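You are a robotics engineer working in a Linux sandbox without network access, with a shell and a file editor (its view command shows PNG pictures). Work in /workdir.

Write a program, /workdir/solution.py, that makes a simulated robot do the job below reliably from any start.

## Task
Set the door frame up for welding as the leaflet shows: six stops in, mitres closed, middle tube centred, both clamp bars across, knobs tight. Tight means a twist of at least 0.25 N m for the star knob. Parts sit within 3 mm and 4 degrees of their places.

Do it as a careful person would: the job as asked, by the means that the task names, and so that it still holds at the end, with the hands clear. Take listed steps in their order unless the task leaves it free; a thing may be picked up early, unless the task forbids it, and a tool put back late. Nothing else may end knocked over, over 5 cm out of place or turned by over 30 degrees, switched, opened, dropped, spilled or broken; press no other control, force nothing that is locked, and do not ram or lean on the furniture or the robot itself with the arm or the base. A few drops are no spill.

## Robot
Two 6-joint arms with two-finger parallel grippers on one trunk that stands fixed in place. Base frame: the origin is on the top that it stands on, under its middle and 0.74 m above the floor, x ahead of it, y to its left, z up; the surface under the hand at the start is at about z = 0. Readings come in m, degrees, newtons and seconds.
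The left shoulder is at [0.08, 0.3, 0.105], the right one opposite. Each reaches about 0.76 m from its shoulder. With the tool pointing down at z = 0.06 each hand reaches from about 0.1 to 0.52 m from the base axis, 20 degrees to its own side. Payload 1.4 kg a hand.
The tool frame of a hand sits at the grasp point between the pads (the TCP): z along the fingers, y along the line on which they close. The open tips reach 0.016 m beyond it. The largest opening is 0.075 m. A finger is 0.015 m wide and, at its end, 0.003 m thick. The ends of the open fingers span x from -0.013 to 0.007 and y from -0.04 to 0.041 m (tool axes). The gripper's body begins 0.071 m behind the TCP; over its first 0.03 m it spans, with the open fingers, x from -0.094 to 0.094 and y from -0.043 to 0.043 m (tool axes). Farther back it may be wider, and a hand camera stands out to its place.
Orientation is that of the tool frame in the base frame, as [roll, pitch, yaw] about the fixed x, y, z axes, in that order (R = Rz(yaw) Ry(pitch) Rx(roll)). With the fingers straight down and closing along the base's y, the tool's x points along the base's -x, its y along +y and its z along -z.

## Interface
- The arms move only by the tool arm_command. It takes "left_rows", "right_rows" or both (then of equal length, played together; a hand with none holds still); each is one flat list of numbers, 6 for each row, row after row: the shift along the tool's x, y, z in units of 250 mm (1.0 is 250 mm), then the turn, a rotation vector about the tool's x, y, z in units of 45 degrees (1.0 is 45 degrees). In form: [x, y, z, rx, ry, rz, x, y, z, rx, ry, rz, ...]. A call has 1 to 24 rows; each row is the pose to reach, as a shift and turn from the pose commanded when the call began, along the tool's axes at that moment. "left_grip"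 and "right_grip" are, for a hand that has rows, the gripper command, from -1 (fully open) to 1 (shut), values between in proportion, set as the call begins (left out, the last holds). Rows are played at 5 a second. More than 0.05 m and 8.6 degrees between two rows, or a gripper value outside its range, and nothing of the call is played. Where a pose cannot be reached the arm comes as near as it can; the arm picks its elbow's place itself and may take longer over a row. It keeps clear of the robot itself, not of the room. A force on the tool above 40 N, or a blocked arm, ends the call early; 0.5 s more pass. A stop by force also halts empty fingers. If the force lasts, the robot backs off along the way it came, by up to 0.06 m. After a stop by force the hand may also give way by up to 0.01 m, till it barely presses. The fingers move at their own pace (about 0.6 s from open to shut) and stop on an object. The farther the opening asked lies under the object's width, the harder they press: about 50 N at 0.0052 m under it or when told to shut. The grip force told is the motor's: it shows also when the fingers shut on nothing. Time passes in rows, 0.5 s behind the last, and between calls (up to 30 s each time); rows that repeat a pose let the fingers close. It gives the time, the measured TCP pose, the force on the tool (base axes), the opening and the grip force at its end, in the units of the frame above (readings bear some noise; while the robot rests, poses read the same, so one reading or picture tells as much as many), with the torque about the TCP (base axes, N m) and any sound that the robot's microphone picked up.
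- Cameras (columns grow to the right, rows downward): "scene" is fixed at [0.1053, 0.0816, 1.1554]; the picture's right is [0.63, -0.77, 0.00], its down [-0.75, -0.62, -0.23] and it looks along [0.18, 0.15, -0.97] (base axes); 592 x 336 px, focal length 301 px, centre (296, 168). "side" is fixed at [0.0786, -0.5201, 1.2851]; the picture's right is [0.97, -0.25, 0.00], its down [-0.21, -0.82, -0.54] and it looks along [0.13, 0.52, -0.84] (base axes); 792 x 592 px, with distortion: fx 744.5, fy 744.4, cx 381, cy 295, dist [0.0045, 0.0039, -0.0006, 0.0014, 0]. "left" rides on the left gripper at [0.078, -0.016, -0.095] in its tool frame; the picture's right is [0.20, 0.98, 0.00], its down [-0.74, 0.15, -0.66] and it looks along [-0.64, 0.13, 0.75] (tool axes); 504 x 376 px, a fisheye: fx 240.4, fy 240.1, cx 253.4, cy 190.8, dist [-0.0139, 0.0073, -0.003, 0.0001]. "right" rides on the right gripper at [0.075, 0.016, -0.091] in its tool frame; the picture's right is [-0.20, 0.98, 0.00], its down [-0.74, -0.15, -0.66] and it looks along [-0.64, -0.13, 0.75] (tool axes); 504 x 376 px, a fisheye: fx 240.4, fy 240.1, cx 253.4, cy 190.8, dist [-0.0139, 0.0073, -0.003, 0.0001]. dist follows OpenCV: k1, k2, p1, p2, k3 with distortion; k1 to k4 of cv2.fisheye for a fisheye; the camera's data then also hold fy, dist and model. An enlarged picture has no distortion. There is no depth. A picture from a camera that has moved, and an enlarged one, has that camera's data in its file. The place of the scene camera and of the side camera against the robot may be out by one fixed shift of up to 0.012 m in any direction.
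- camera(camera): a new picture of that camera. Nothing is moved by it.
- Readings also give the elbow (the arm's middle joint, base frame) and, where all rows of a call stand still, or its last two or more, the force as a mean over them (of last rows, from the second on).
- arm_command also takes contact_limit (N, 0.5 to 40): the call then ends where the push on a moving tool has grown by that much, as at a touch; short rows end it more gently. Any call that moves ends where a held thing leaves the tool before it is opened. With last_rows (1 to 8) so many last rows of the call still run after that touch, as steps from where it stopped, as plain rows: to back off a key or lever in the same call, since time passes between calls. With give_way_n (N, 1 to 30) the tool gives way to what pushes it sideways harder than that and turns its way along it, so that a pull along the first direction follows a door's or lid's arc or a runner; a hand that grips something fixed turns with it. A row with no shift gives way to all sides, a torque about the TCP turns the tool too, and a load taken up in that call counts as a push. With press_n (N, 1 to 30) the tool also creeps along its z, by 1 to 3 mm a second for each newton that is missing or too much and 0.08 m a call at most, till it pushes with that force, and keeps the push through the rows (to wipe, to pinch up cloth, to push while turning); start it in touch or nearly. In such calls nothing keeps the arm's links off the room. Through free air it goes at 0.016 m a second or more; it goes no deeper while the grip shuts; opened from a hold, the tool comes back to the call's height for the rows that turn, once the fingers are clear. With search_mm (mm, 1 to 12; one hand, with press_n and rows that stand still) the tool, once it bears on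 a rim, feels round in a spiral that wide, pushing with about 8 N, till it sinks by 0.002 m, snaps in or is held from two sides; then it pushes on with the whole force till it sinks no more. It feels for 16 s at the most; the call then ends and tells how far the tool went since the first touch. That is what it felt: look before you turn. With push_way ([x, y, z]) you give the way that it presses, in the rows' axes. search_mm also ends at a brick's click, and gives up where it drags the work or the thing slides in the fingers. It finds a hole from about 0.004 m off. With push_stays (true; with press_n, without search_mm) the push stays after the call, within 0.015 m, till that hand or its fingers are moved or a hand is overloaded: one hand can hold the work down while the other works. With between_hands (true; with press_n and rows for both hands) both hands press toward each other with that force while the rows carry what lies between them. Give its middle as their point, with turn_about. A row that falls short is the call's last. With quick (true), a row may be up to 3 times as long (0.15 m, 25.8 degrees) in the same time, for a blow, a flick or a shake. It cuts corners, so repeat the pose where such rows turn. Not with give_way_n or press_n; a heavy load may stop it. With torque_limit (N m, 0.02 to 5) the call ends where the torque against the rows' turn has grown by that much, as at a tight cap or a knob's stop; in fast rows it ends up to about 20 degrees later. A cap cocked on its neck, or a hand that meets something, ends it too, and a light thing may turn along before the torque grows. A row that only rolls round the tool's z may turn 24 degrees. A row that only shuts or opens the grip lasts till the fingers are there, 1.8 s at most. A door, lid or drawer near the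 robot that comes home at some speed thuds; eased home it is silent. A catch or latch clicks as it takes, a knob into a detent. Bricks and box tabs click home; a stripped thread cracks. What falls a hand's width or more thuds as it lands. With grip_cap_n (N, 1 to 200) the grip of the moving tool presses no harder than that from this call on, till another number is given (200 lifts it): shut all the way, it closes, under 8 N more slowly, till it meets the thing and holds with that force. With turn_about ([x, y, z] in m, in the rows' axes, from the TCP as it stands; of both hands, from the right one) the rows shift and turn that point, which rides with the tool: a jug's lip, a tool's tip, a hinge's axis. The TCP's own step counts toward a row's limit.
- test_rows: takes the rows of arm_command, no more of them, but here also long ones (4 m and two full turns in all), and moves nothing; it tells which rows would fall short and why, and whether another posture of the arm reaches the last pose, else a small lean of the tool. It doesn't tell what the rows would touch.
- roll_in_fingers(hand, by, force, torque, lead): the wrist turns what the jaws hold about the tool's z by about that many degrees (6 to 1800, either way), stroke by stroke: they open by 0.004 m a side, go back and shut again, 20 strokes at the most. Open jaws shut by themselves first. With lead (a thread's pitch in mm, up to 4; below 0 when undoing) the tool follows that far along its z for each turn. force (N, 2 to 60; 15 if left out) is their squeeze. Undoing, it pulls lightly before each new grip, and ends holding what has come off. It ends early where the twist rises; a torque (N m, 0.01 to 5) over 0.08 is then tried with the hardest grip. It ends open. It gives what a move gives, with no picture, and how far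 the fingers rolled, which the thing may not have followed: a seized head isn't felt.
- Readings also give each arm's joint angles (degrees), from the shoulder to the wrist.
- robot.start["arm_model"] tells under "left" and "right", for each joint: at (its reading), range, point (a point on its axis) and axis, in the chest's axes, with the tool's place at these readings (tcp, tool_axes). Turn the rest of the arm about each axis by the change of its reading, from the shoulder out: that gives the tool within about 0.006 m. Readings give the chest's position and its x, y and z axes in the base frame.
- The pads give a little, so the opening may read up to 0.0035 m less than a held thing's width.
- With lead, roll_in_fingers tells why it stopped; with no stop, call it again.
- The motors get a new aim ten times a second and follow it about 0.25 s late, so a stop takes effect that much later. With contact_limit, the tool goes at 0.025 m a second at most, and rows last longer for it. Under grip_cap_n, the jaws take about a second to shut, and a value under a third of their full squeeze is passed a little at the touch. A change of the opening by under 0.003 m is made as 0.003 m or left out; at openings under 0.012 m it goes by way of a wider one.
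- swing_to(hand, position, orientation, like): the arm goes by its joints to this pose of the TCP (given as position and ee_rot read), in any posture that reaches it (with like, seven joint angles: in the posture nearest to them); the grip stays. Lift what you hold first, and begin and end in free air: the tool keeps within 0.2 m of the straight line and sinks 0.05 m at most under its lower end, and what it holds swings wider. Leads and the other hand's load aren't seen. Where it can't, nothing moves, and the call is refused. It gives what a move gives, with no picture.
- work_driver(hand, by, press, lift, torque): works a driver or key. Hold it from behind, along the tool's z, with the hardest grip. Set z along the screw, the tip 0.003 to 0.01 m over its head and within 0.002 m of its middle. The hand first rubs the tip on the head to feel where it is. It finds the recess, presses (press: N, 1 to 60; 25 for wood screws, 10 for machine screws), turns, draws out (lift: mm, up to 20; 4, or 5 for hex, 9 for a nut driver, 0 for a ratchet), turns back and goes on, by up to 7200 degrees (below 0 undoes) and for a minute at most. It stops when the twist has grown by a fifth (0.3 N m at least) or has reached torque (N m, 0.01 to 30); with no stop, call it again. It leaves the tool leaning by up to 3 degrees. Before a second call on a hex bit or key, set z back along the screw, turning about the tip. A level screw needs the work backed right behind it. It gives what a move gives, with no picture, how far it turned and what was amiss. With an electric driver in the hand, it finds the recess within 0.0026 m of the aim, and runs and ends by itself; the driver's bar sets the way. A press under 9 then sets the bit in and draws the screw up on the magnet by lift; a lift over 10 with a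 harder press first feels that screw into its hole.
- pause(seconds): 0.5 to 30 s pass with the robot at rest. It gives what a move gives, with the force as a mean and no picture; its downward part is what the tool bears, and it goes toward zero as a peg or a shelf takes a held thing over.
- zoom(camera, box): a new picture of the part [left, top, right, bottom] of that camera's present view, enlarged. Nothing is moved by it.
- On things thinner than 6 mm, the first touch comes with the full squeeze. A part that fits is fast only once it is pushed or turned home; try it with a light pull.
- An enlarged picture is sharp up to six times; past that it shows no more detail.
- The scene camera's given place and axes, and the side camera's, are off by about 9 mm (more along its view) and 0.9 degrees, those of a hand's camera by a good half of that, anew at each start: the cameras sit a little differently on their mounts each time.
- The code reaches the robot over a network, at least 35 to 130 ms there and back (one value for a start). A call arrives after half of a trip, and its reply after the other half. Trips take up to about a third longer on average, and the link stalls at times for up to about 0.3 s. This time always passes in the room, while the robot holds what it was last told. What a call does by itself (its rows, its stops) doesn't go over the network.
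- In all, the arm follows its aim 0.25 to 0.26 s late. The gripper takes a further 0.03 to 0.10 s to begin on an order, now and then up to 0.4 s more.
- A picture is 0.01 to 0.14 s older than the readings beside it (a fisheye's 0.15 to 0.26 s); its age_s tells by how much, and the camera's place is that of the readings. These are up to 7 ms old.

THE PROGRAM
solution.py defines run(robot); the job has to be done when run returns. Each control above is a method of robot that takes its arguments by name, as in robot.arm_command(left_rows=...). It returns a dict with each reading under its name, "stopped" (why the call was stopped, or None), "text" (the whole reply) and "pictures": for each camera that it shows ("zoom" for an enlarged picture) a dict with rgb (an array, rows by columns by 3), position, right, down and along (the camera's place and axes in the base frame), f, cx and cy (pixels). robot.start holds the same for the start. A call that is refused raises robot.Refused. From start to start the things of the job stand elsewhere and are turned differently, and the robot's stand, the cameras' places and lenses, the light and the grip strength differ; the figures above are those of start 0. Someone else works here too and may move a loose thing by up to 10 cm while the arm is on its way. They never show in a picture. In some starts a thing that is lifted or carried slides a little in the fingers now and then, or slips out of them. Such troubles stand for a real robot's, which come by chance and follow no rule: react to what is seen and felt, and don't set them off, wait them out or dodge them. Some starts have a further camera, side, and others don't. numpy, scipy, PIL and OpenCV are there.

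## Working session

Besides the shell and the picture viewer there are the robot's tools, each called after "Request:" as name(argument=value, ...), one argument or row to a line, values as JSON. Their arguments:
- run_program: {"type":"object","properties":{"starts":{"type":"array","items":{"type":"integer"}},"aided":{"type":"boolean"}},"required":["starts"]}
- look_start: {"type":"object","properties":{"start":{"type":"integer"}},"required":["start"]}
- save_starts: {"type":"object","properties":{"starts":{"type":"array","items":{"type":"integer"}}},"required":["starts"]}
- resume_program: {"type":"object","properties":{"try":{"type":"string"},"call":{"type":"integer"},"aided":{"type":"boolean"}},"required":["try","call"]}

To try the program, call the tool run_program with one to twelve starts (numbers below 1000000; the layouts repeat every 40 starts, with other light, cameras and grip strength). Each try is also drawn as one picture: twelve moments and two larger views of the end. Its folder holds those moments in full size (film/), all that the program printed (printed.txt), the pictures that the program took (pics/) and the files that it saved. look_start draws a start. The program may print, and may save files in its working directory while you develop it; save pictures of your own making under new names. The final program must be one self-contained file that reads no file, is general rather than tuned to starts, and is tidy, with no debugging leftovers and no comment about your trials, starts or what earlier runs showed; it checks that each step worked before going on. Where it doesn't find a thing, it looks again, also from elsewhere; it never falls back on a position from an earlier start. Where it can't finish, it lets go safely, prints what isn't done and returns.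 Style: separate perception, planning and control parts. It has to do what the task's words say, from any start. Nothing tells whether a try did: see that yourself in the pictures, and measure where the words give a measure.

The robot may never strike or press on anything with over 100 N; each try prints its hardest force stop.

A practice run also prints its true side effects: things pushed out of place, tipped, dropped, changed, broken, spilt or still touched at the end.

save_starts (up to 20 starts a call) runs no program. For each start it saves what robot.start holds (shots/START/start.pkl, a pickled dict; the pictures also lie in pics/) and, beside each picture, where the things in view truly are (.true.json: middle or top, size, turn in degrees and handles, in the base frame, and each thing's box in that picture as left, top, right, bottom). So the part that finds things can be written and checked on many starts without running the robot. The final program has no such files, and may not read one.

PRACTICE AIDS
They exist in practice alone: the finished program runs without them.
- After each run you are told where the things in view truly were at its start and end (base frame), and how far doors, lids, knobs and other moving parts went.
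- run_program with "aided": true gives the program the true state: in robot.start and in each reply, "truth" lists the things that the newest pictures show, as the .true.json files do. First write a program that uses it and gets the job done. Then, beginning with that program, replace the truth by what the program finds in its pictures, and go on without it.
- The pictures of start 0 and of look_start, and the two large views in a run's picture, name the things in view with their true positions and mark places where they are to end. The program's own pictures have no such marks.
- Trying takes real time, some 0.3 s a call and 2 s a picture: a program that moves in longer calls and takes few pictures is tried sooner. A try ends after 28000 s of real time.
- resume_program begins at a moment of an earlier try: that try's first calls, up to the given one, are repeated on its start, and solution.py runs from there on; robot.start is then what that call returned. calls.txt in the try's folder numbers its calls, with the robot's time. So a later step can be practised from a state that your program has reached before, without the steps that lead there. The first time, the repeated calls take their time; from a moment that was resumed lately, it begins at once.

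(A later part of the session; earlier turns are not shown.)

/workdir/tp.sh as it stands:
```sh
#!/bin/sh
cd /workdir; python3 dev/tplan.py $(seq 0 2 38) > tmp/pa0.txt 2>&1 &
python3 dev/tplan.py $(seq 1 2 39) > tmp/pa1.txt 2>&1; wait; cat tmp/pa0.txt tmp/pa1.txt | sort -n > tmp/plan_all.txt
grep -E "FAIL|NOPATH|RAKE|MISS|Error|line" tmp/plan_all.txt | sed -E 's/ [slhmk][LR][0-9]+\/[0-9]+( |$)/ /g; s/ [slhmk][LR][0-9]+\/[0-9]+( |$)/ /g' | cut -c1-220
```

```bash
cd /workdir && (time ./tp.sh) > tmp/tp_out.txt 2>&1 & cd /workdir; for s in 33 34 36 4 25 2; do echo == $s; grep -E "PRINT|survey| move |rake" runs/036_start$s/log.txt | grep -B2 -A2 -E "not where|slid too|otherwise" | sed -E 's/ q \[[^]]*\]//g; s/seated:.*//; s/ +/ /g; s/lean/L/g; s/ gap 16//g; s/None at//g' | cut -c1-150; done
```

```text
== 33
 524 534 survey -> n=15 new: 
 524 534 move left stop  [262. 534. 12.] L 35 ==> left stop B4 at [427. 318. 30.] L 55
 535 538 PRINT Looking again: a stop is not where it was seen.
 543 557 survey -> n=15 new: stop[250,541,12] 
 543 576 move left stop  [250. 541. 12.] L 0 ==> left stop  [120. 540. 12.] L 0
 593 609 survey -> n=15 new: stop[125,524,12] 
 593 609 move left stop  [125. 524. 12.] L 35 ==> left stop B4 at [427. 318. 30.] L 55
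 603 612 PRINT Looking again: a stop is not where it was seen.
 610 630 survey -> n=15 new: clamp[502,311,6] stop[125,529,12] 
 610 651 move left stop  [125. 529. 12.] L 35 ==> left stop B4 at [427. 318. 30.] L 55
== 34
 532 588 survey -> n=15 new: 
 532 613 move left stop  [ 234. -290. 13.] L 35 ==> left stop  [180. 440. 20.] L 45
 558 619 PRINT Looking again: a stop is not where it was seen.
 574 639 survey -> n=15 new: stop[235,-290,13] 
 574 671 move right stop  [ 235. -290. 13.] L 11 ==> right stop  [ 420. -100. 12.] L 0
 596 675 PRINT Looking again: a stop is not where it was seen.
 607 694 survey -> n=14 new: 
 737 776 survey -> n=15 new: stop[229,-291,12] 
--
 791 821 survey -> n=15 new: stop[421,-421,12] 
 791 823 move right stop  [ 421. -421. 12.] L 35 ==> right stop F2 at [ 229. -224. 30.] L 55
 920 916 PRINT Looking again: a stop has slid too far in the fingers.
 929 934 survey -> n=15 new: 
 929 938 move right stop  [ 421. -421. 12.] L 45 ==> right stop  [ 420. -100. 20.] L 45
== 36
 920 710 survey -> n=15 new: short[336,-139,34] 
 920 710 move right short tube  [ 336. -139. 34.] L 0 gap 11 ==> right short tube column A at [ 356. -144. 34.] L 0
 940 716 PRINT Looking again: a short tube lies otherwise than it seemed.
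 953 733 survey -> n=15 new: short[337,-140,28] 
 953 741 move right short tube  [ 337. -140. 28.] L 6 gap 7 ==> right short tube  [280. 40. 10.] L 10
--
 1590 1285 survey -> n=15 new: 
 1590 1285 move right clamp bar  [ 497. -204. 6.] L 0 ==> right clamp bar the right stud at [ 356. -295. 50.] L 0
 1603 1289 PRINT Looking again: a clamp bar is not where it was seen.
 1616 1306 survey -> n=15 new: clamp[498,-279,6] 
 1616 1306 move right clamp bar  [ 498. -279. 6.] L 0 ==> right clamp bar the right stud at [ 356. -295. 50.] L 0
== 4
 1147 927 survey -> n=15 new: clamp[504,-100,6] 
 1147 927 move left clamp bar  [ 504. -100. 6.] L 30 ==> left clamp bar the right stud at [343. 204. 50.] L 30
 1165 932 PRINT Looking again: a clamp bar is not where it was seen.
 1180 949 survey -> n=15 new: 
 1180 972 move right clamp bar  [ 504. -100. 6.] L 10 ==> right clamp bar  [140. 100. 6.] L 10
--
 1687 1209 survey -> n=15 new: 
 1687 1209 move left star knob  [ 327. -122. 14.] L 20 ==> left star knob the left stud at [342. 304. 71.] L 20
 1704 1214 PRINT Looking again: a star knob is not where it was seen.
 1718 1234 survey -> n=15 new: stark[326,-122,14] 
 1718 1234 move left star knob  [ 326. -122. 14.] L 20 ==> left star knob the left stud at [342. 304. 71.] L 20
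== 25
 1048 1026 survey -> n=14 new: short[349,-261,34] 
 1048 1026 move right short tube  [ 349. -261. 34.] L 10 ==> right short tube  [160. -80. 10.] L 10
 1066 1031 PRINT Looking again: a short tube lies otherwise than it seemed.
 1078 1046 survey -> n=14 new: short[348,-258,43] 
 1078 1051 move right short tube  [ 348. -258. 43.] L 13 ==> right short tube  [200. 100. 10.] L 0
--
 3558 3121 survey -> n=15 new: clamp[201,-417,6] 
 3558 3121 move right clamp bar  [ 379. -175. 45.] L 9 ==> right clamp bar  [ 500. -100. 6.] L 10
 3573 3126 PRINT Looking again: a clamp bar lies otherwise than it seemed.
 3585 3141 survey -> n=15 new: longt[158,-78,10] clamp[377,-173,48] 
 3585 3141 move right clamp bar  [ 377. -173. 48.] L 12 ==> right clamp bar  [ 500. -100. 6.] L 10
== 2
 1302 1032 survey -> n=14 new: clamp[354,99,40] 
 1302 1046 move left clamp bar  [354. 99. 40.] L 9 ==> left clamp bar  [340. 260. 6.] L 0
 1329 1052 PRINT Looking again: a clamp bar lies otherwise than it seemed.
 1341 1069 survey -> n=15 new: clamp[350,102,51] 
 1341 1069 move left clamp bar  [350. 102. 51.] L 17 ==> left clamp bar the left stud at [355. 44. 50.] L 10
```

```bash
cd /workdir && cat tmp/tp_out.txt | tail -50 && wc -l src/*.py && cat b.sh && ps aux | grep -c python
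```

```text
   106 src/00_head.py
   126 src/05_shape.py
   143 src/10_things.py
   139 src/20_kin.py
   109 src/25_world.py
   100 src/30_view.py
   123 src/31_fit.py
   100 src/32_plate.py
   221 src/34_survey.py
   407 src/40_plan.py
   284 src/50_control.py
   393 src/60_job.py
  2251 total
#!/bin/sh
cat src/*.py dev/debug.py "$@" > solution.py && python3 -m py_compile solution.py && wc -l solution.py
4
```

```bash
cd /workdir && cat src/00_head.py src/05_shape.py src/10_things.py src/20_kin.py src/25_world.py
```

```text
"""Sets a door frame up on a welding plate: stops, frame tubes, middle tube, clamp bars, knobs.

Lengths are in metres, joint angles in degrees, poses are 4 x 4 matrices in the base frame.
The parts of this file: geometry, models of the things and of the robot, perception,
planning, control, and the job that puts them to use.
"""
import collections
import contextlib
import functools
import itertools

import cv2
import numpy as np
from scipy.ndimage import gaussian_filter1d, grey_dilation
from scipy.optimize import linprog
from scipy.spatial import ConvexHull
from scipy.spatial.transform import Rotation

MM = 0.001
X, Y, Z = np.eye(3)


class Trouble(Exception):
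    """A step did not work; the job looks again and tries anew."""


# ======================================================================================
# Geometry
# ======================================================================================

def pose(position=(0, 0, 0), rotation=np.eye(3)):
    """Pose, or stack of poses, from positions and rotation matrices."""
    position = np.asarray(position, float)
    out = np.zeros(np.broadcast_shapes(position.shape[:-1], rotation.shape[:-2]) + (4, 4))
    out[..., :3, :3], out[..., :3, 3], out[..., 3, 3] = rotation, position, 1
    return out


def turn(axis, degrees):
    """Pose, or stack of poses, that turns about a unit axis through the origin."""
    angle = np.radians(np.asarray(degrees, float))[..., None, None]
    cross = np.cross(np.eye(3), axis)
    return pose(rotation=np.eye(3) + np.sin(angle) * cross + (1 - np.cos(angle)) * cross @ cross)


def inverse(T):
    back = np.swapaxes(T[..., :3, :3], -1, -2)
    return pose(-(back @ T[..., :3, 3:])[..., 0], back)


def apply(T, points):
    """Points (n x 3) carried by a pose, or by each of a stack of poses."""
    return points @ np.swapaxes(T[..., :3, :3], -1, -2) + T[..., None, :3, 3]


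def small_move(step):
    """Pose from a shift and a rotation vector in radians."""
    return pose(step[:3], cv2.Rodrigues(np.array(step[3:6], float))[0])


def as_step(T):
    """Shift and rotation vector of a pose, or of a stack of poses."""
    return np.concatenate([T[..., :3, 3], Rotation.from_matrix(T[..., :3, :3]).as_rotvec()], -1)


def raised(T, height):
    return pose(np.multiply.outer(height, Z)) @ T


def norm(vectors):
    return np.linalg.norm(vectors, axis=-1)


def unit(vectors):
    return vectors / (norm(vectors)[..., None] + 1e-12)


def heading(vector):
    return np.degrees(np.arctan2(vector[..., 1], vector[..., 0]))


def angle_between(a, b):
    return np.degrees(np.arccos(np.clip((unit(a) * unit(b)).sum(-1), -1, 1)))


def nearest(points, others):
    """For each point the nearest of the others, seen from above, and its distance."""
    distance = norm(points[:, None, :2] - others[:, :2])
    return distance.argmin(1), distance.min(1)


def ring(radius, count=32):
    angle = np.arange(count) * 2 * np.pi / count
    return radius * np.stack([np.cos(angle), np.sin(angle)], 1)


def at_height(outline, z):
    outline = np.asarray(outline, float)
    return np.concatenate([outline, np.full(outline.shape[:-1] + (1,), z)], -1)


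def lattice(*ranges):
    """All combinations of the given values, one to a row."""
    return np.stack(np.meshgrid(*ranges, indexing='ij'), -1).reshape(-1, len(ranges)).astype(float)


def oblong(x_from, x_to, y_from, y_to):
    return np.array([[x_from, y_from], [x_to, y_from], [x_to, y_to], [x_from, y_to]], float)


class Solid:
    """The convex hull of some points."""

    def __init__(self, points):
        hull = ConvexHull(points.reshape(-1, 3))
        self.corners, self.triangles = hull.points[hull.vertices], hull.points[hull.simplices]
        self.low, self.high = hull.min_bound, hull.max_bound
        box = np.c_[np.r_[-np.eye(3), np.eye(3)], np.r_[self.low, -self.high]]
        self.planes = np.unique(np.r_[hull.equations, box].round(6), axis=0)

    def distance(self, points):
        """How far points lie outside, at least; negative inside."""
        return (points @ self.planes[:, :3].T + self.planes[:, 3]).max(-1)

    def crossing(self, points, ways):
        """How far along rays from points enter and leave it; a ray that leaves first misses it."""
        outside = points @ self.planes[:, :3].T + self.planes[:, 3]
        slope = ways @ self.planes[:, :3].T + 1e-9
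        return np.where(slope < 0, -outside / slope, 0).max(1), np.where(slope > 0, -outside / slope, 1e3).min(1)

    def hides(self, eye, points):
        """Whether the sight lines to the points cut through more than the skin."""
        enter, leave = self.crossing(points, unit(eye - points))
        return np.minimum(leave, norm(eye - points)) - enter > 2.5 * MM


def loft(*levels):
    """Outlines (anticlockwise; clockwise for a hole), each with its height, in millimetres."""
    return np.array([at_height(outline, z) for outline, z in levels]) * MM


def edge_marks(rings):
    """Marks along the edges of a loft: for each its place, its direction and the two faces' normals."""
    following = np.roll(rings, -1, 1)
    sides = unit(np.cross(following[:-1] - rings[1:], following[1:] - rings[:-1]))
    caps = unit(np.cross(rings, following).sum(1))[[0, -1]]
    caps *= np.sign(caps @ (rings[-1] - rings[0]).mean(0))[:, None] * [[-1], [1]]
    faces = np.concatenate([[0 * sides[0] + caps[0]], sides, [0 * sides[0] + caps[1]]])
    level_edges = np.stack([rings, following, faces[:-1], faces[1:]], 2)
    upright_edges = np.stack([rings[:-1], rings[1:], np.roll(sides, 1, 1), sides], 2)
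    marks = []
    for start, end, one, other in np.concatenate([level_edges, upright_edges]).reshape(-1, 4, 3):
        count = max(int(1.6 * (norm(end - start) / (2 * MM)) ** 0.7), 1)
        marks += [[start + (end - start) * (i + 0.5) / count, unit(end - start), one, other] for i in range(count)]
    return np.array(marks)


class Shape:
    """A rigid thing made of lofts, with holes that only show as edges."""

    def __init__(self, *lofts, holes=()):
        self.solids, self.lofts = [Solid(rings) for rings in lofts], [*lofts, *holes]
        self.corners = np.concatenate([solid.corners for solid in self.solids])
        self.reach = norm(self.corners).max()

    def marks(self):
        return np.concatenate([edge_marks(rings) for rings in self.lofts])

    def skin(self):
        """Points all over the surface, about 6 mm apart."""
        points = [self.corners]
        for triangle in np.concatenate([solid.triangles for solid in self.solids]):
            count = int(norm(triangle - np.roll(triangle, 1, 0)).max() / (4 * MM)) + 1
            shares = lattice(range(count + 1), range(count + 1)) / count
            shares = shares[shares.sum(1) <= 1]
            points.append(triangle[0] + shares @ (triangle[1:] - triangle[0]))
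        points = np.concatenate(points)
        return np.r_[self.corners, points[np.unique((points / (6 * MM)).round(), axis=0, return_index=True)[1]]]

    def edges_seen_from(self, eye):
        """The marks on outlines and on sharp creases that face an eye."""
        facing = (self.marks[:, 2:] * unit(eye - self.marks[:, :1])).sum(-1)
        outline = facing.prod(1) < 0
        crease = (facing > 0.15).all(1) & (angle_between(self.marks[:, 2], self.marks[:, 3]) > 35)
        return self.marks[outline | crease, :2]


class Body:
    """A shape at a pose."""

    def __init__(self, shape, at):
        self.shape, self.pose = shape, at

    @property
    def position(self):
        return self.pose[:3, 3]

    @property
    def corners(self):
        return apply(self.pose, self.shape.corners)

    @property
    def bottom(self):
        return self.corners[:, 2].min()

    def may_hide(self, eye, other):
        line = other.position - eye
        closest = eye + line * np.clip((self.position - eye) @ line / (line @ line), 0, 1)
        return norm(closest - self.position) < self.shape.reach + other.shape.reach

    def hides(self, eye, points):
        local = apply(inverse(self.pose), np.r_[[eye], points])
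        return np.any([solid.hides(local[0], local[1:]) for solid in self.shape.solids], 0)

    def top_over(self, points):
        """The height of its top at the places of some points; 0 beside it."""
        local = apply(inverse(self.pose), points * [1, 1, 0])
        crossings = [solid.crossing(local, self.pose[2, :3]) for solid in self.shape.solids]
        return np.max([np.where(leave > enter, leave, 0) for enter, leave in crossings], 0)

    def distance(self, points, limit):
        """How far points lie outside, up to a limit."""
        local = apply(inverse(self.pose), points)
        out = np.full(len(points), limit)
        for solid in self.shape.solids:
            near = ((local > solid.low - limit) & (local < solid.high + limit)).all(1)
            out[near] = np.minimum(out[near], solid.distance(local[near]))
        return out


# ======================================================================================
# Models of the things
# ======================================================================================

def block(x_from, x_to, y_from, y_to, z_from, z_to):
    outline = oblong(x_from, x_to, y_from, y_to)
    return loft((outline, z_from), (outline, z_to))


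def lathe(*profile, at=(0, 0), count=32):
    """A round loft from radii, each with its height."""
    return loft(*((ring(radius, count) + at, z) for radius, z in profile))


def bore(*profile, at=(0, 0)):
    return lathe(*profile, at=at, count=16)[:, ::-1]


def tube(length, mitre, rounding=2, wall=1):
    """A square tube with rounded corners along x; its long side faces +y."""
    def ends(section):
        half = length / 2 - mitre * (10 - section[:, 0]) / 20
        return np.array([np.c_[-half, section], np.c_[half, section]]) * MM

    arcs = np.roll(ring(rounding, 8), 4, 0)
    inner = 10 - rounding
    outside = [corner + arcs[(2 * i + j) % 8] for i, corner in enumerate(oblong(-inner, inner, -inner, inner)) for j in range(3)]
    return Shape(ends(np.array(outside)), holes=[ends(oblong(wall - 10, 10 - wall, wall - 10, 10 - wall)[::-1])])


def star_knob():
    star = ring(1, 48) * (17.8 + 2.2 * np.cos(np.arange(48) * np.pi / 4))[:, None]
    return Shape(lathe((9, -14.5), (9, 1.5)), loft((star, 1.5), (star, 13.2), (0.93 * star, 14.5)))


# The plate's frame lies in the middle of its top: x from row 1 to row 4, y from column F to A.
PLATE_TOP = 0.024
HOLE_NAMES = [column + row for column in 'ABCDEF' for row in '1234']
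HOLES = at_height(lattice(2.5 - np.arange(6), np.arange(4) - 1.5)[:, ::-1] * 0.05, 0)
STUDS, STUD_TOP = np.array([[0, 0.05, 0], [0, -0.05, 0]]), 0.0445
PLATE = Shape(block(-105, 105, -155, 155, -17, 0), block(-100, 100, -169, 169, -24, -17),
              holes=[bore((8.1, -17), (8.1, -1), (9.1, 0), at=hole[:2] / MM) for hole in HOLES])
STUD = Shape(lathe((3.8, 0), (3.8, 43.5), (3, STUD_TOP / MM), count=16))
RACK_TOP = 0.023
RACK_HOLES = at_height(lattice([-0.024, 0.024], [-0.045, 0, 0.045]), 0)
RACK = Shape(block(-42, 42, -64, 64, -19, 0), block(-42, 42, -76, 76, -23, -19),
             holes=[bore((8.5, -15), (8.5, 0), at=hole[:2] / MM) for hole in RACK_HOLES])
# The leaflet's frame lies in the middle of its board's lower edge, x pointing under the board.
LEAFLET = Shape(loft((oblong(0, 140, -210, 210), 0), (oblong(132, 140, -210, 210), 265)),
                loft((oblong(100, 193, -150, 150), 0), (oblong(100, 140, -150, 150), 230)))
WALL = Shape(block(0, 20, -1000, 1000, 0, 125))

STOP_SHAPE = Shape(lathe((6.5, -20.5), (8, -19), (8, -5.5)), lathe((12, -5.5), (12, 18), (9.5, 20.5)))
BAR_SHAPE = Shape(block(-60, 60, -12, 12, -6, 6), holes=[bore((5.75, -6), (4.75, -5), (4.75, 5), (5.75, 6))])


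TOOL_DOWN = turn(Y, 180)


def spins(count):
    return turn(Z, np.arange(count) * 360 / count)


def resting(shape, tilt):
    """The pose of a shape that rests on the level 0 with a given tilt."""
    return raised(tilt, -Body(shape, tilt).bottom)


class Kind:
    """What is known of one kind of loose part. Its frame lies in its middle, z up as it is used.

    patch   length and width of its coloured patch seen from above
    rolls   whether it is long and can lie on a wrong one of its long faces
    rests   the ways it can lie, each with the turns to try when it is looked for; the usual way first
    twins   turns that leave its look the same
    grasps  poses of the tool in its frame, with the jaws' width and the cost of each
    stages  its way into its seat: shifts along its y, each with a height
    slack   how closely it has to keep to that way below the first stage
    leeway  how far its ends may lie from their places
    press   how far a finger pushes it on along its y, against its stops, once it is let go
    stroke  how far the tool has to be able to turn it in its seat
    """
    PAD = 8 * MM                            # from the TCP on to the middle of the pads' ends
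    EYE = np.array([0.078, 0, -0.095])      # about where a hand's camera sits; its view ends just beyond it in x

    def __init__(self, name, shape, colour, patch, rests, twins, sides, leans, backs, stages, slack, leeway,
                 alongs=(0,), height=0, press=0, stroke=0):
        self.name, self.shape, self.colour, self.patch = name, shape, colour, np.array(patch) * MM
        self.rests = [(resting(shape, tilt), np.array(turns)) for tilt, turns in rests]
        self.long, self.rolls = patch[0] > patch[1], patch[0] > patch[1] and len(rests) > 1
        self.twins, self.press, self.stroke = spins(twins), press * MM, stroke
        self.stages, self.slack, self.leeway = np.insert(stages, 0, 0, 1) * MM, slack * MM, leeway * MM
        ways = [(0, yaw, width, back) for yaw, width in sides for back in backs]
        if self.rolls:
            ways += [(roll, yaw, np.ptp(shape.corners[:, 2]) / MM, 8) for yaw, _ in sides for roll in (-90, 90)]
        way, lean, along = lattice(range(len(ways)), leans, alongs).T
        roll, yaw, width, back = np.array(ways, float)[way.astype(int)].T
        self.grasps = (pose(np.c_[along, 0 * along, height + 0 * along] * MM) @ turn(X, roll) @ turn(Z, yaw) @ TOOL_DOWN
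                       @ turn(Y, lean) @ pose(-np.outer(self.PAD + back * MM, Z)))
        self.widths = width * MM
        seen = apply(inverse(self.grasps), shape.corners) - self.EYE
        out_of_view = np.clip(heading(seen[..., ::-2]).max(1) - 5, 0, 15)
        self.costs = (along / 35) ** 2 + (out_of_view / 12) ** 2 + 0.1 * (back - min(backs) + abs(width - sides[0][1]))


KNOB_STROKE, KNOB_PROBE = 120, 6    # degrees of one stroke, and of the further turn that feels whether it is tight
KNOB_OPENING = 0.054                # the jaws turn back round the star at this opening
UPRIGHT, ALL_ROUND = np.eye(4), range(0, 360, 30)
BOTH_WAYS, LEANS = ((0, 20), (180, 20)), (-30, -20, -10, 0, 10, 20, 30, 38, 45)
MITRED_RESTS = ((UPRIGHT, (0, 180)), (turn(X, -90), (0,)), (turn(X, 90), (0,)))
STOP = Kind('stop', STOP_SHAPE, 'brass', (24, 24),
            ((UPRIGHT, (0,)), (turn(Y, 90), ALL_ROUND), (turn(Y, 180), (0,))),
            24, ((0, 24),), range(-180, 180, 5), (0, 3), ((0, 17), (0, -4)), 4, 2, height=6.5)
LONG_TUBE = Kind('long tube', tube(224, 20), 'steel', (204, 20), MITRED_RESTS,
                 1, BOTH_WAYS, LEANS, (1, 5), ((-2, 29), (-1.5, 9), (-0.5, 1.5)), 0.5, 1.2, (-50, -38, -25, 0, 25, 38, 50), press=4)
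SHORT_TUBE = Kind('short tube', tube(124, 20), 'steel', (104, 20), MITRED_RESTS,
                  1, BOTH_WAYS, LEANS, (1, 5), ((0.9, 29), (1.2, 22), (1.2, 15), (1.2, 8), (0, 1.5)), 0.6, 1.5, (-36, -24, -12, 0, 12, 24, 36))
MIDDLE_TUBE = Kind('middle tube', tube(84, 0), 'steel', (84, 20), ((UPRIGHT, (0,)),),
                   2, BOTH_WAYS[:1], LEANS, (1, 5), ((0, 23), (0, 15), (0, 1.5)), 0.9, 1.7, (-30, -20, -10, 0, 10, 20, 30))
BAR = Kind('clamp bar', BAR_SHAPE, 'red', (120, 24), ((UPRIGHT, (0,)), (turn(X, 90), (0,))),
           2, ((0, 24),), LEANS, (4.5, 7.5), ((0, 27), (0, 15), (0, 1)), 3, 2.2, (-45, -30, -15, 0, 15, 30, 45))
KNOB = Kind('star knob', star_knob(), 'dark', (34, 34),
            ((UPRIGHT, (0, 20, 40)), (turn(Y, 61) @ turn(Z, 30), ALL_ROUND), (turn(Y, 180), (0, 20, 40))),
            6, ((0, 36), (30, 40)), range(-180, 180, 10), (0, 3), ((0, 15), (0, 4)), 4, 3, height=8,
            stroke=KNOB_STROKE + KNOB_PROBE)


def seat(x, y, z, yaw=0):
    return pose(np.array([x, y, z]) * MM) @ turn(Z, yaw)


# The leaflet's steps in their order: each kind with its seats in the plate's frame.
STEPS = (
    (STOP, {name: pose(HOLES[HOLE_NAMES.index(name)] + 5.5 * MM * Z) for name in ('B1', 'E1', 'F2', 'A3', 'B4', 'E4')}),
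    (LONG_TUBE, {'row 4': seat(52.9, 0, 10, -90), 'row 1': seat(-52.9, 0, 10, 90)}),
    (SHORT_TUBE, {'column A': seat(0, 101.7, 10), 'column F': seat(0, -101.7, 10, 180)}),
    (MIDDLE_TUBE, {'the middle': seat(0, 0, 10)}),
    (BAR, {'the left stud': seat(0, 50, 26), 'the right stud': seat(0, -50, 26)}),
    (KNOB, {'the left stud': seat(0, 50, 46.5), 'the right stud': seat(0, -50, 46.5)}),
)
KINDS = [kind for kind, _ in STEPS]


# ======================================================================================
# Model of the robot
# ======================================================================================

HANDS = {'left': -1, 'right': 1}            # the arms are mirror images
SHOULDER_OUT, SHOULDER_UP = 0.02, 0.105
UPPER_ARM, FOREARM, WRIST = 0.26403, 0.25224, 0.074
ELBOW_BEND = 13.762
WRIST_TO_TCP = np.array([0.044, 0, 0.1663])
JOINT_MIN = np.array([-148, -88, 2, -88, 2, -118.0])
JOINT_MAX = np.array([173, 118, 175, 88, 178, 118.0])
TUCKED = np.array([0, 10, 78, 80, 90, 0.0])
PARKED = np.array([-143, 32, 50, 85, 90, 0.0])
SEARCH_POSTURES = np.array([[azimuth, shoulder, 92 - shoulder, 86, 90, 0.0]
                            for shoulder, way in ((-25, 1), (10, -1), (32, 1)) for azimuth in range(-90, 121, 30)[::way]])
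FULL_OPENING = 0.075
# In millimetres: a height along the tool's z, the finger's back edge in x and its thickness there.
FINGER_PROFILE = ((-66, -98, 30), (-55, -98, 27), (-42, -66, 21), (-13, -33, 8), (16, -7, 3))
FINGER_FRONT = 7


def arm_foot(hand):
    return np.array([0.06, -0.3 * HANDS[hand], 0])


def arm_points(hand, q):
    """Shoulder, elbow, wrist and wrist roll joint for joint angles q."""
    azimuth = np.radians(HANDS[hand] * q[..., 0])
    out = np.stack([np.cos(azimuth), np.sin(azimuth), 0 * azimuth], -1)
    points = [arm_foot(hand) + SHOULDER_OUT * out + SHOULDER_UP * Z]
    pitches = np.radians(np.cumsum(q[..., 1:4], -1) - [0, ELBOW_BEND, 0])
    for i, length in enumerate((UPPER_ARM, FOREARM, WRIST)):
        pitch = pitches[..., i, None]
        points.append(points[-1] + length * (np.sin(pitch) * out + np.cos(pitch) * Z))
    return points


def tool_pose(hand, q):
    side = HANDS[hand]
    axes = (turn(Z, side * q[..., 0]) @ turn(Y, q[..., 1:4].sum(-1))
            @ turn(X, side * (q[..., 4] - 90)) @ turn(Z, side * q[..., 5]))
    return pose(arm_points(hand, q)[-1]) @ axes @ pose(WRIST_TO_TCP)


def joint_angles(hand, T):
    """Joint angles with the elbow up for tool poses T; not a number where out of reach."""
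    side = HANDS[hand]
    wrist = T[..., :3, 3] - T[..., :3, :3] @ WRIST_TO_TCP - arm_foot(hand) - SHOULDER_UP * Z
    azimuth = heading(wrist)
    M = turn(Z, -azimuth) @ T
    pitch = np.arctan2(M[..., 0, 2], M[..., 2, 2]) % (2 * np.pi)
    out = norm(wrist[..., :2]) - SHOULDER_OUT - WRIST * np.sin(pitch)
    up = wrist[..., 2] - WRIST * np.cos(pitch)
    cosine = (out ** 2 + up ** 2 - UPPER_ARM ** 2 - FOREARM ** 2) / (2 * UPPER_ARM * FOREARM)
    bend = np.arccos(np.where(abs(cosine) < 1, cosine, np.nan))
    shoulder = np.degrees(np.arctan2(out, up) - np.arctan2(FOREARM * np.sin(bend), UPPER_ARM + FOREARM * cosine))
    elbow = np.degrees(bend) + ELBOW_BEND
    sideways = np.degrees(np.arcsin(np.clip(M[..., 1, 2], -1, 1)))
    roll = np.degrees(np.arctan2(M[..., 1, 0], M[..., 1, 1]))
    return np.stack([side * azimuth, shoulder, elbow, np.degrees(pitch) - shoulder - elbow,
                     90 - side * sideways, side * roll], -1)


def joint_room(q, bend=14):
    """Degrees left to the nearest joint limit or to the elbow's least bend; negative if out of reach."""
    low = np.maximum(JOINT_MIN, [-180, -30, ELBOW_BEND + bend, -180, 0, -180])
    return np.nan_to_num(np.minimum(q - low, JOINT_MAX - q).min(-1), nan=-99)


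@functools.lru_cache(maxsize=64)
def finger_shape(opening):
    """The fingers at an opening in whole millimetres, in the tool frame."""
    half = opening / 2
    finger = loft(*((oblong(back, FINGER_FRONT, half, half + thickness), z) for z, back, thickness in FINGER_PROFILE))
    return Shape(*(one[i:i + 2] for one in (finger, finger * [1, -1, 1]) for i in range(len(finger) - 1)))


@functools.lru_cache(maxsize=64)
def hand_shape(hand, opening):
    """The fingers, the gripper's body and the camera."""
    rail, side = opening / 2 + 30, 16 * HANDS[hand]
    return Shape(*finger_shape(opening).lofts, block(-98, 7, -rail, rail, -71, -65), block(-95, 5, -47, 47, -92, -71),
                 lathe((31, -200), (31, -92), at=(-44, 0), count=12), block(0, 72, -12, 12, -128, -104),
                 block(68, 104, side - 18, side + 18, -127, -91))


def trunk_shape(hand, q):
    lofts = [block(-36, 36, -100, 100, 0, 6), lathe((45, 0), (50, 150), count=12)]
    if q is not None:
        joints = np.array(arm_points(hand, np.array(q))) - arm_foot(hand)
        ball = lathe((35, -45), (52, 0), (35, 45), count=8)
        lofts += [np.concatenate([one + ball, other + ball]) for one, other in zip(joints, joints[1:])]
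    return Shape(*lofts)


class ArmModel:
    """Where an arm and its camera truly are at given joint readings."""

    def __init__(self, hand, mount, permits):
        self.hand = hand
        self.permits = permits          # tells whether the robot lets the arm go through some postures
        self.zero = np.zeros(6)         # true minus read joint angles
        self.foot = np.eye(4)           # how far the arm as a whole is out
        self.mount = mount              # the camera in the tool frame
        self.fix = np.eye(4)            # a correction from sight that holds for nearby postures

    def tool(self, q):
        return self.fix @ self.foot @ tool_pose(self.hand, q + self.zero)

    def solve(self, tool):
        return joint_angles(self.hand, inverse(self.fix @ self.foot) @ tool) - self.zero

    def links(self, q):
        """Points along the middle of the arm from the elbow on."""
        _, elbow, wrist, roll = arm_points(self.hand, q + self.zero)
        line = np.concatenate([np.linspace(elbow, wrist, 7, axis=-2), np.linspace(wrist, roll, 3, axis=-2)], -2)
        return apply(self.foot, line)

    def jacobian(self, q, point):
        """Shift (m) and turn (degrees) of a point that rides with the tool, per degree of each joint."""
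        moved = self.tool(q + 0.01 * np.eye(6)) @ inverse(self.tool(q))
        shift = apply(moved, point[None])[:, 0] - point
        return np.concatenate([shift, np.degrees(as_step(moved)[:, 3:])], 1).T / 0.01

    def trunk(self, q=None):
        """The arm's base, and with joint angles its links, as a body."""
        return Body(trunk_shape(self.hand, None if q is None else tuple(q)), self.foot @ pose(arm_foot(self.hand)))


def trunks(models, away=None):
    """The parked arms as bodies; of an arm that is away, only the base."""
    return [model.trunk(None if hand == away else PARKED) for hand, model in models.items()]


POLE = Body(Shape(lathe((55, 0), (55, 45), count=12), lathe((40, 45), (40, 105), at=(-5, 0), count=12),
                  loft((ring(28, 12) - [10, 0], 105), (ring(28, 12) - [150, 0], 550))), np.eye(4))


# ======================================================================================
# Model of the workplace
# ======================================================================================

class Part(Body):
    """A loose part; seat names its place on the plate once it is there."""

    def __init__(self, kind, at):
        super().__init__(kind.shape, at)
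        self.kind, self.seat = kind, None

    @property
    def perched(self):
        """Whether it lies on something else than the table."""
        corners = self.corners
        low = corners[corners[:, 2] < 3 * MM] - self.position
        return not len(low) or (low @ unit(low.mean(0) * [1, 1, 0])).min() > 0.02

    @property
    def rolled(self):
        """Whether it lies on a wrong one of its long faces."""
        return self.kind.rolls and abs(self.pose[2, 1]) > 0.7


def misfit(kind, at, seat):
    """How far the worse end of a part lies from its place in a seat, in the best of its twin poses."""
    ends = np.outer([-1, 1], X) * (kind.patch[0] - kind.patch[1]) / 2 + 5 * MM * Z
    return norm(apply(at @ kind.twins, ends) - apply(seat, ends)).max(1).min()


class World:
    """What has been found on the table so far."""

    def __init__(self, plate):
        self.plate = Body(PLATE, plate)
        self.rack, self.leaflet, self.wall = None, None, None
        self.table = plate[:2, 3] + oblong(-0.25, 0.25, -0.45, 0.45)    # an outline
        self.parts = []
        self.settings = collections.Counter()   # how often each kind was set down in each of its seats
        self.tight = set()                      # the seats whose knobs are tight
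        self.failures = []                      # hands, each with a tool pose that came to nothing
        self.empty_places = []                  # where a hand did not find the part that it came for
        self.sought = set()                     # the kinds of which the hands' cameras found no more

    @property
    def studs(self):
        return [Body(STUD, self.plate.pose @ pose(at)) for at in STUDS]

    def bodies(self, without=None):
        known = [self.plate, *self.studs, self.rack, self.leaflet, self.wall, POLE, *self.parts]
        return [body for body in known if body is not None and body is not without]

    def of_kind(self, kind):
        return [part for part in self.parts if part.kind is kind]

    def loose(self, kind=None):
        return [part for part in self.parts if not part.seat and kind in (None, part.kind)]

    def open_seats(self, kind):
        taken = [part.seat for part in self.of_kind(kind)]
        return {name: at for name, at in dict(STEPS)[kind].items() if name not in taken}

    def seat_pose(self, kind, name):
        return self.plate.pose @ dict(STEPS)[kind][name]

    def misfit(self, part):
        return misfit(part.kind, part.pose, self.seat_pose(part.kind, part.seat))

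    def is_over_plate(self, part):
        return self.plate.top_over(part.corners).max() > 0.8 * PLATE_TOP

    def ground_under(self, points):
        """The height of what a part could lie on at the places of some points."""
        middle, drilled = points.mean(0), [(self.plate, HOLES), (self.rack, RACK_HOLES)]
        ground = np.zeros(len(points))
        for body, holes in drilled + [(part, None) for part in self.parts]:
            if body is not None and norm(body.position - middle) < body.shape.reach + norm(points - middle).max():
                solid = holes is None or nearest(points, apply(body.pose, holes))[1] > 8 * MM
                ground = np.maximum(ground, body.top_over(points) * solid)
        return ground

    def laid_down(self, shape, at):
        """How a shape comes to rest when it is lowered from a level pose; what it barely touches does not hold it."""
        levers = shape.skin @ at[:3, :3].T
        ground = np.min([self.ground_under(at[:3, 3] + levers + shift) for shift in at_height(ring(2.5 * MM, 4), 0)], 0)
        needed = ground - levers[:, 2]
        height, slope = needed.max(), np.zeros(2)
        if np.ptp(ground) > 3 * MM:
            lowest = linprog(X, -at_height(levers[:, :2], 1)[:, [2, 0, 1]], -needed, bounds=[(0, 1)] + [(-0.7, 0.7)] * 2).x
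            if lowest[0] < height - 2 * MM:
                height, slope = lowest[0], lowest[1:]
        tilt = turn(unit(np.cross([*slope, 0], Z)), np.degrees(np.arctan(norm(slope))))
        return pose([*at[:2, 3], height], tilt[:3, :3] @ at[:3, :3])

    def room_on_table(self, point):
        return cv2.pointPolygonTest(self.table.astype(np.float32), (float(point[0]), float(point[1])), True)


def clearance(points, bodies, limit=0.02):
    """How far points lie from the nearest body, up to a limit."""
    flat = points.reshape(-1, 3)
    low, high, out = flat.min(0) - limit, flat.max(0) + limit, np.full(len(flat), limit)
    for body in bodies:
        corners = body.corners
        if (corners.max(0) > low).all() and (corners.min(0) < high).all():
            out = np.minimum(out, body.distance(flat, limit))
    return out.reshape(points.shape[:-1])
```

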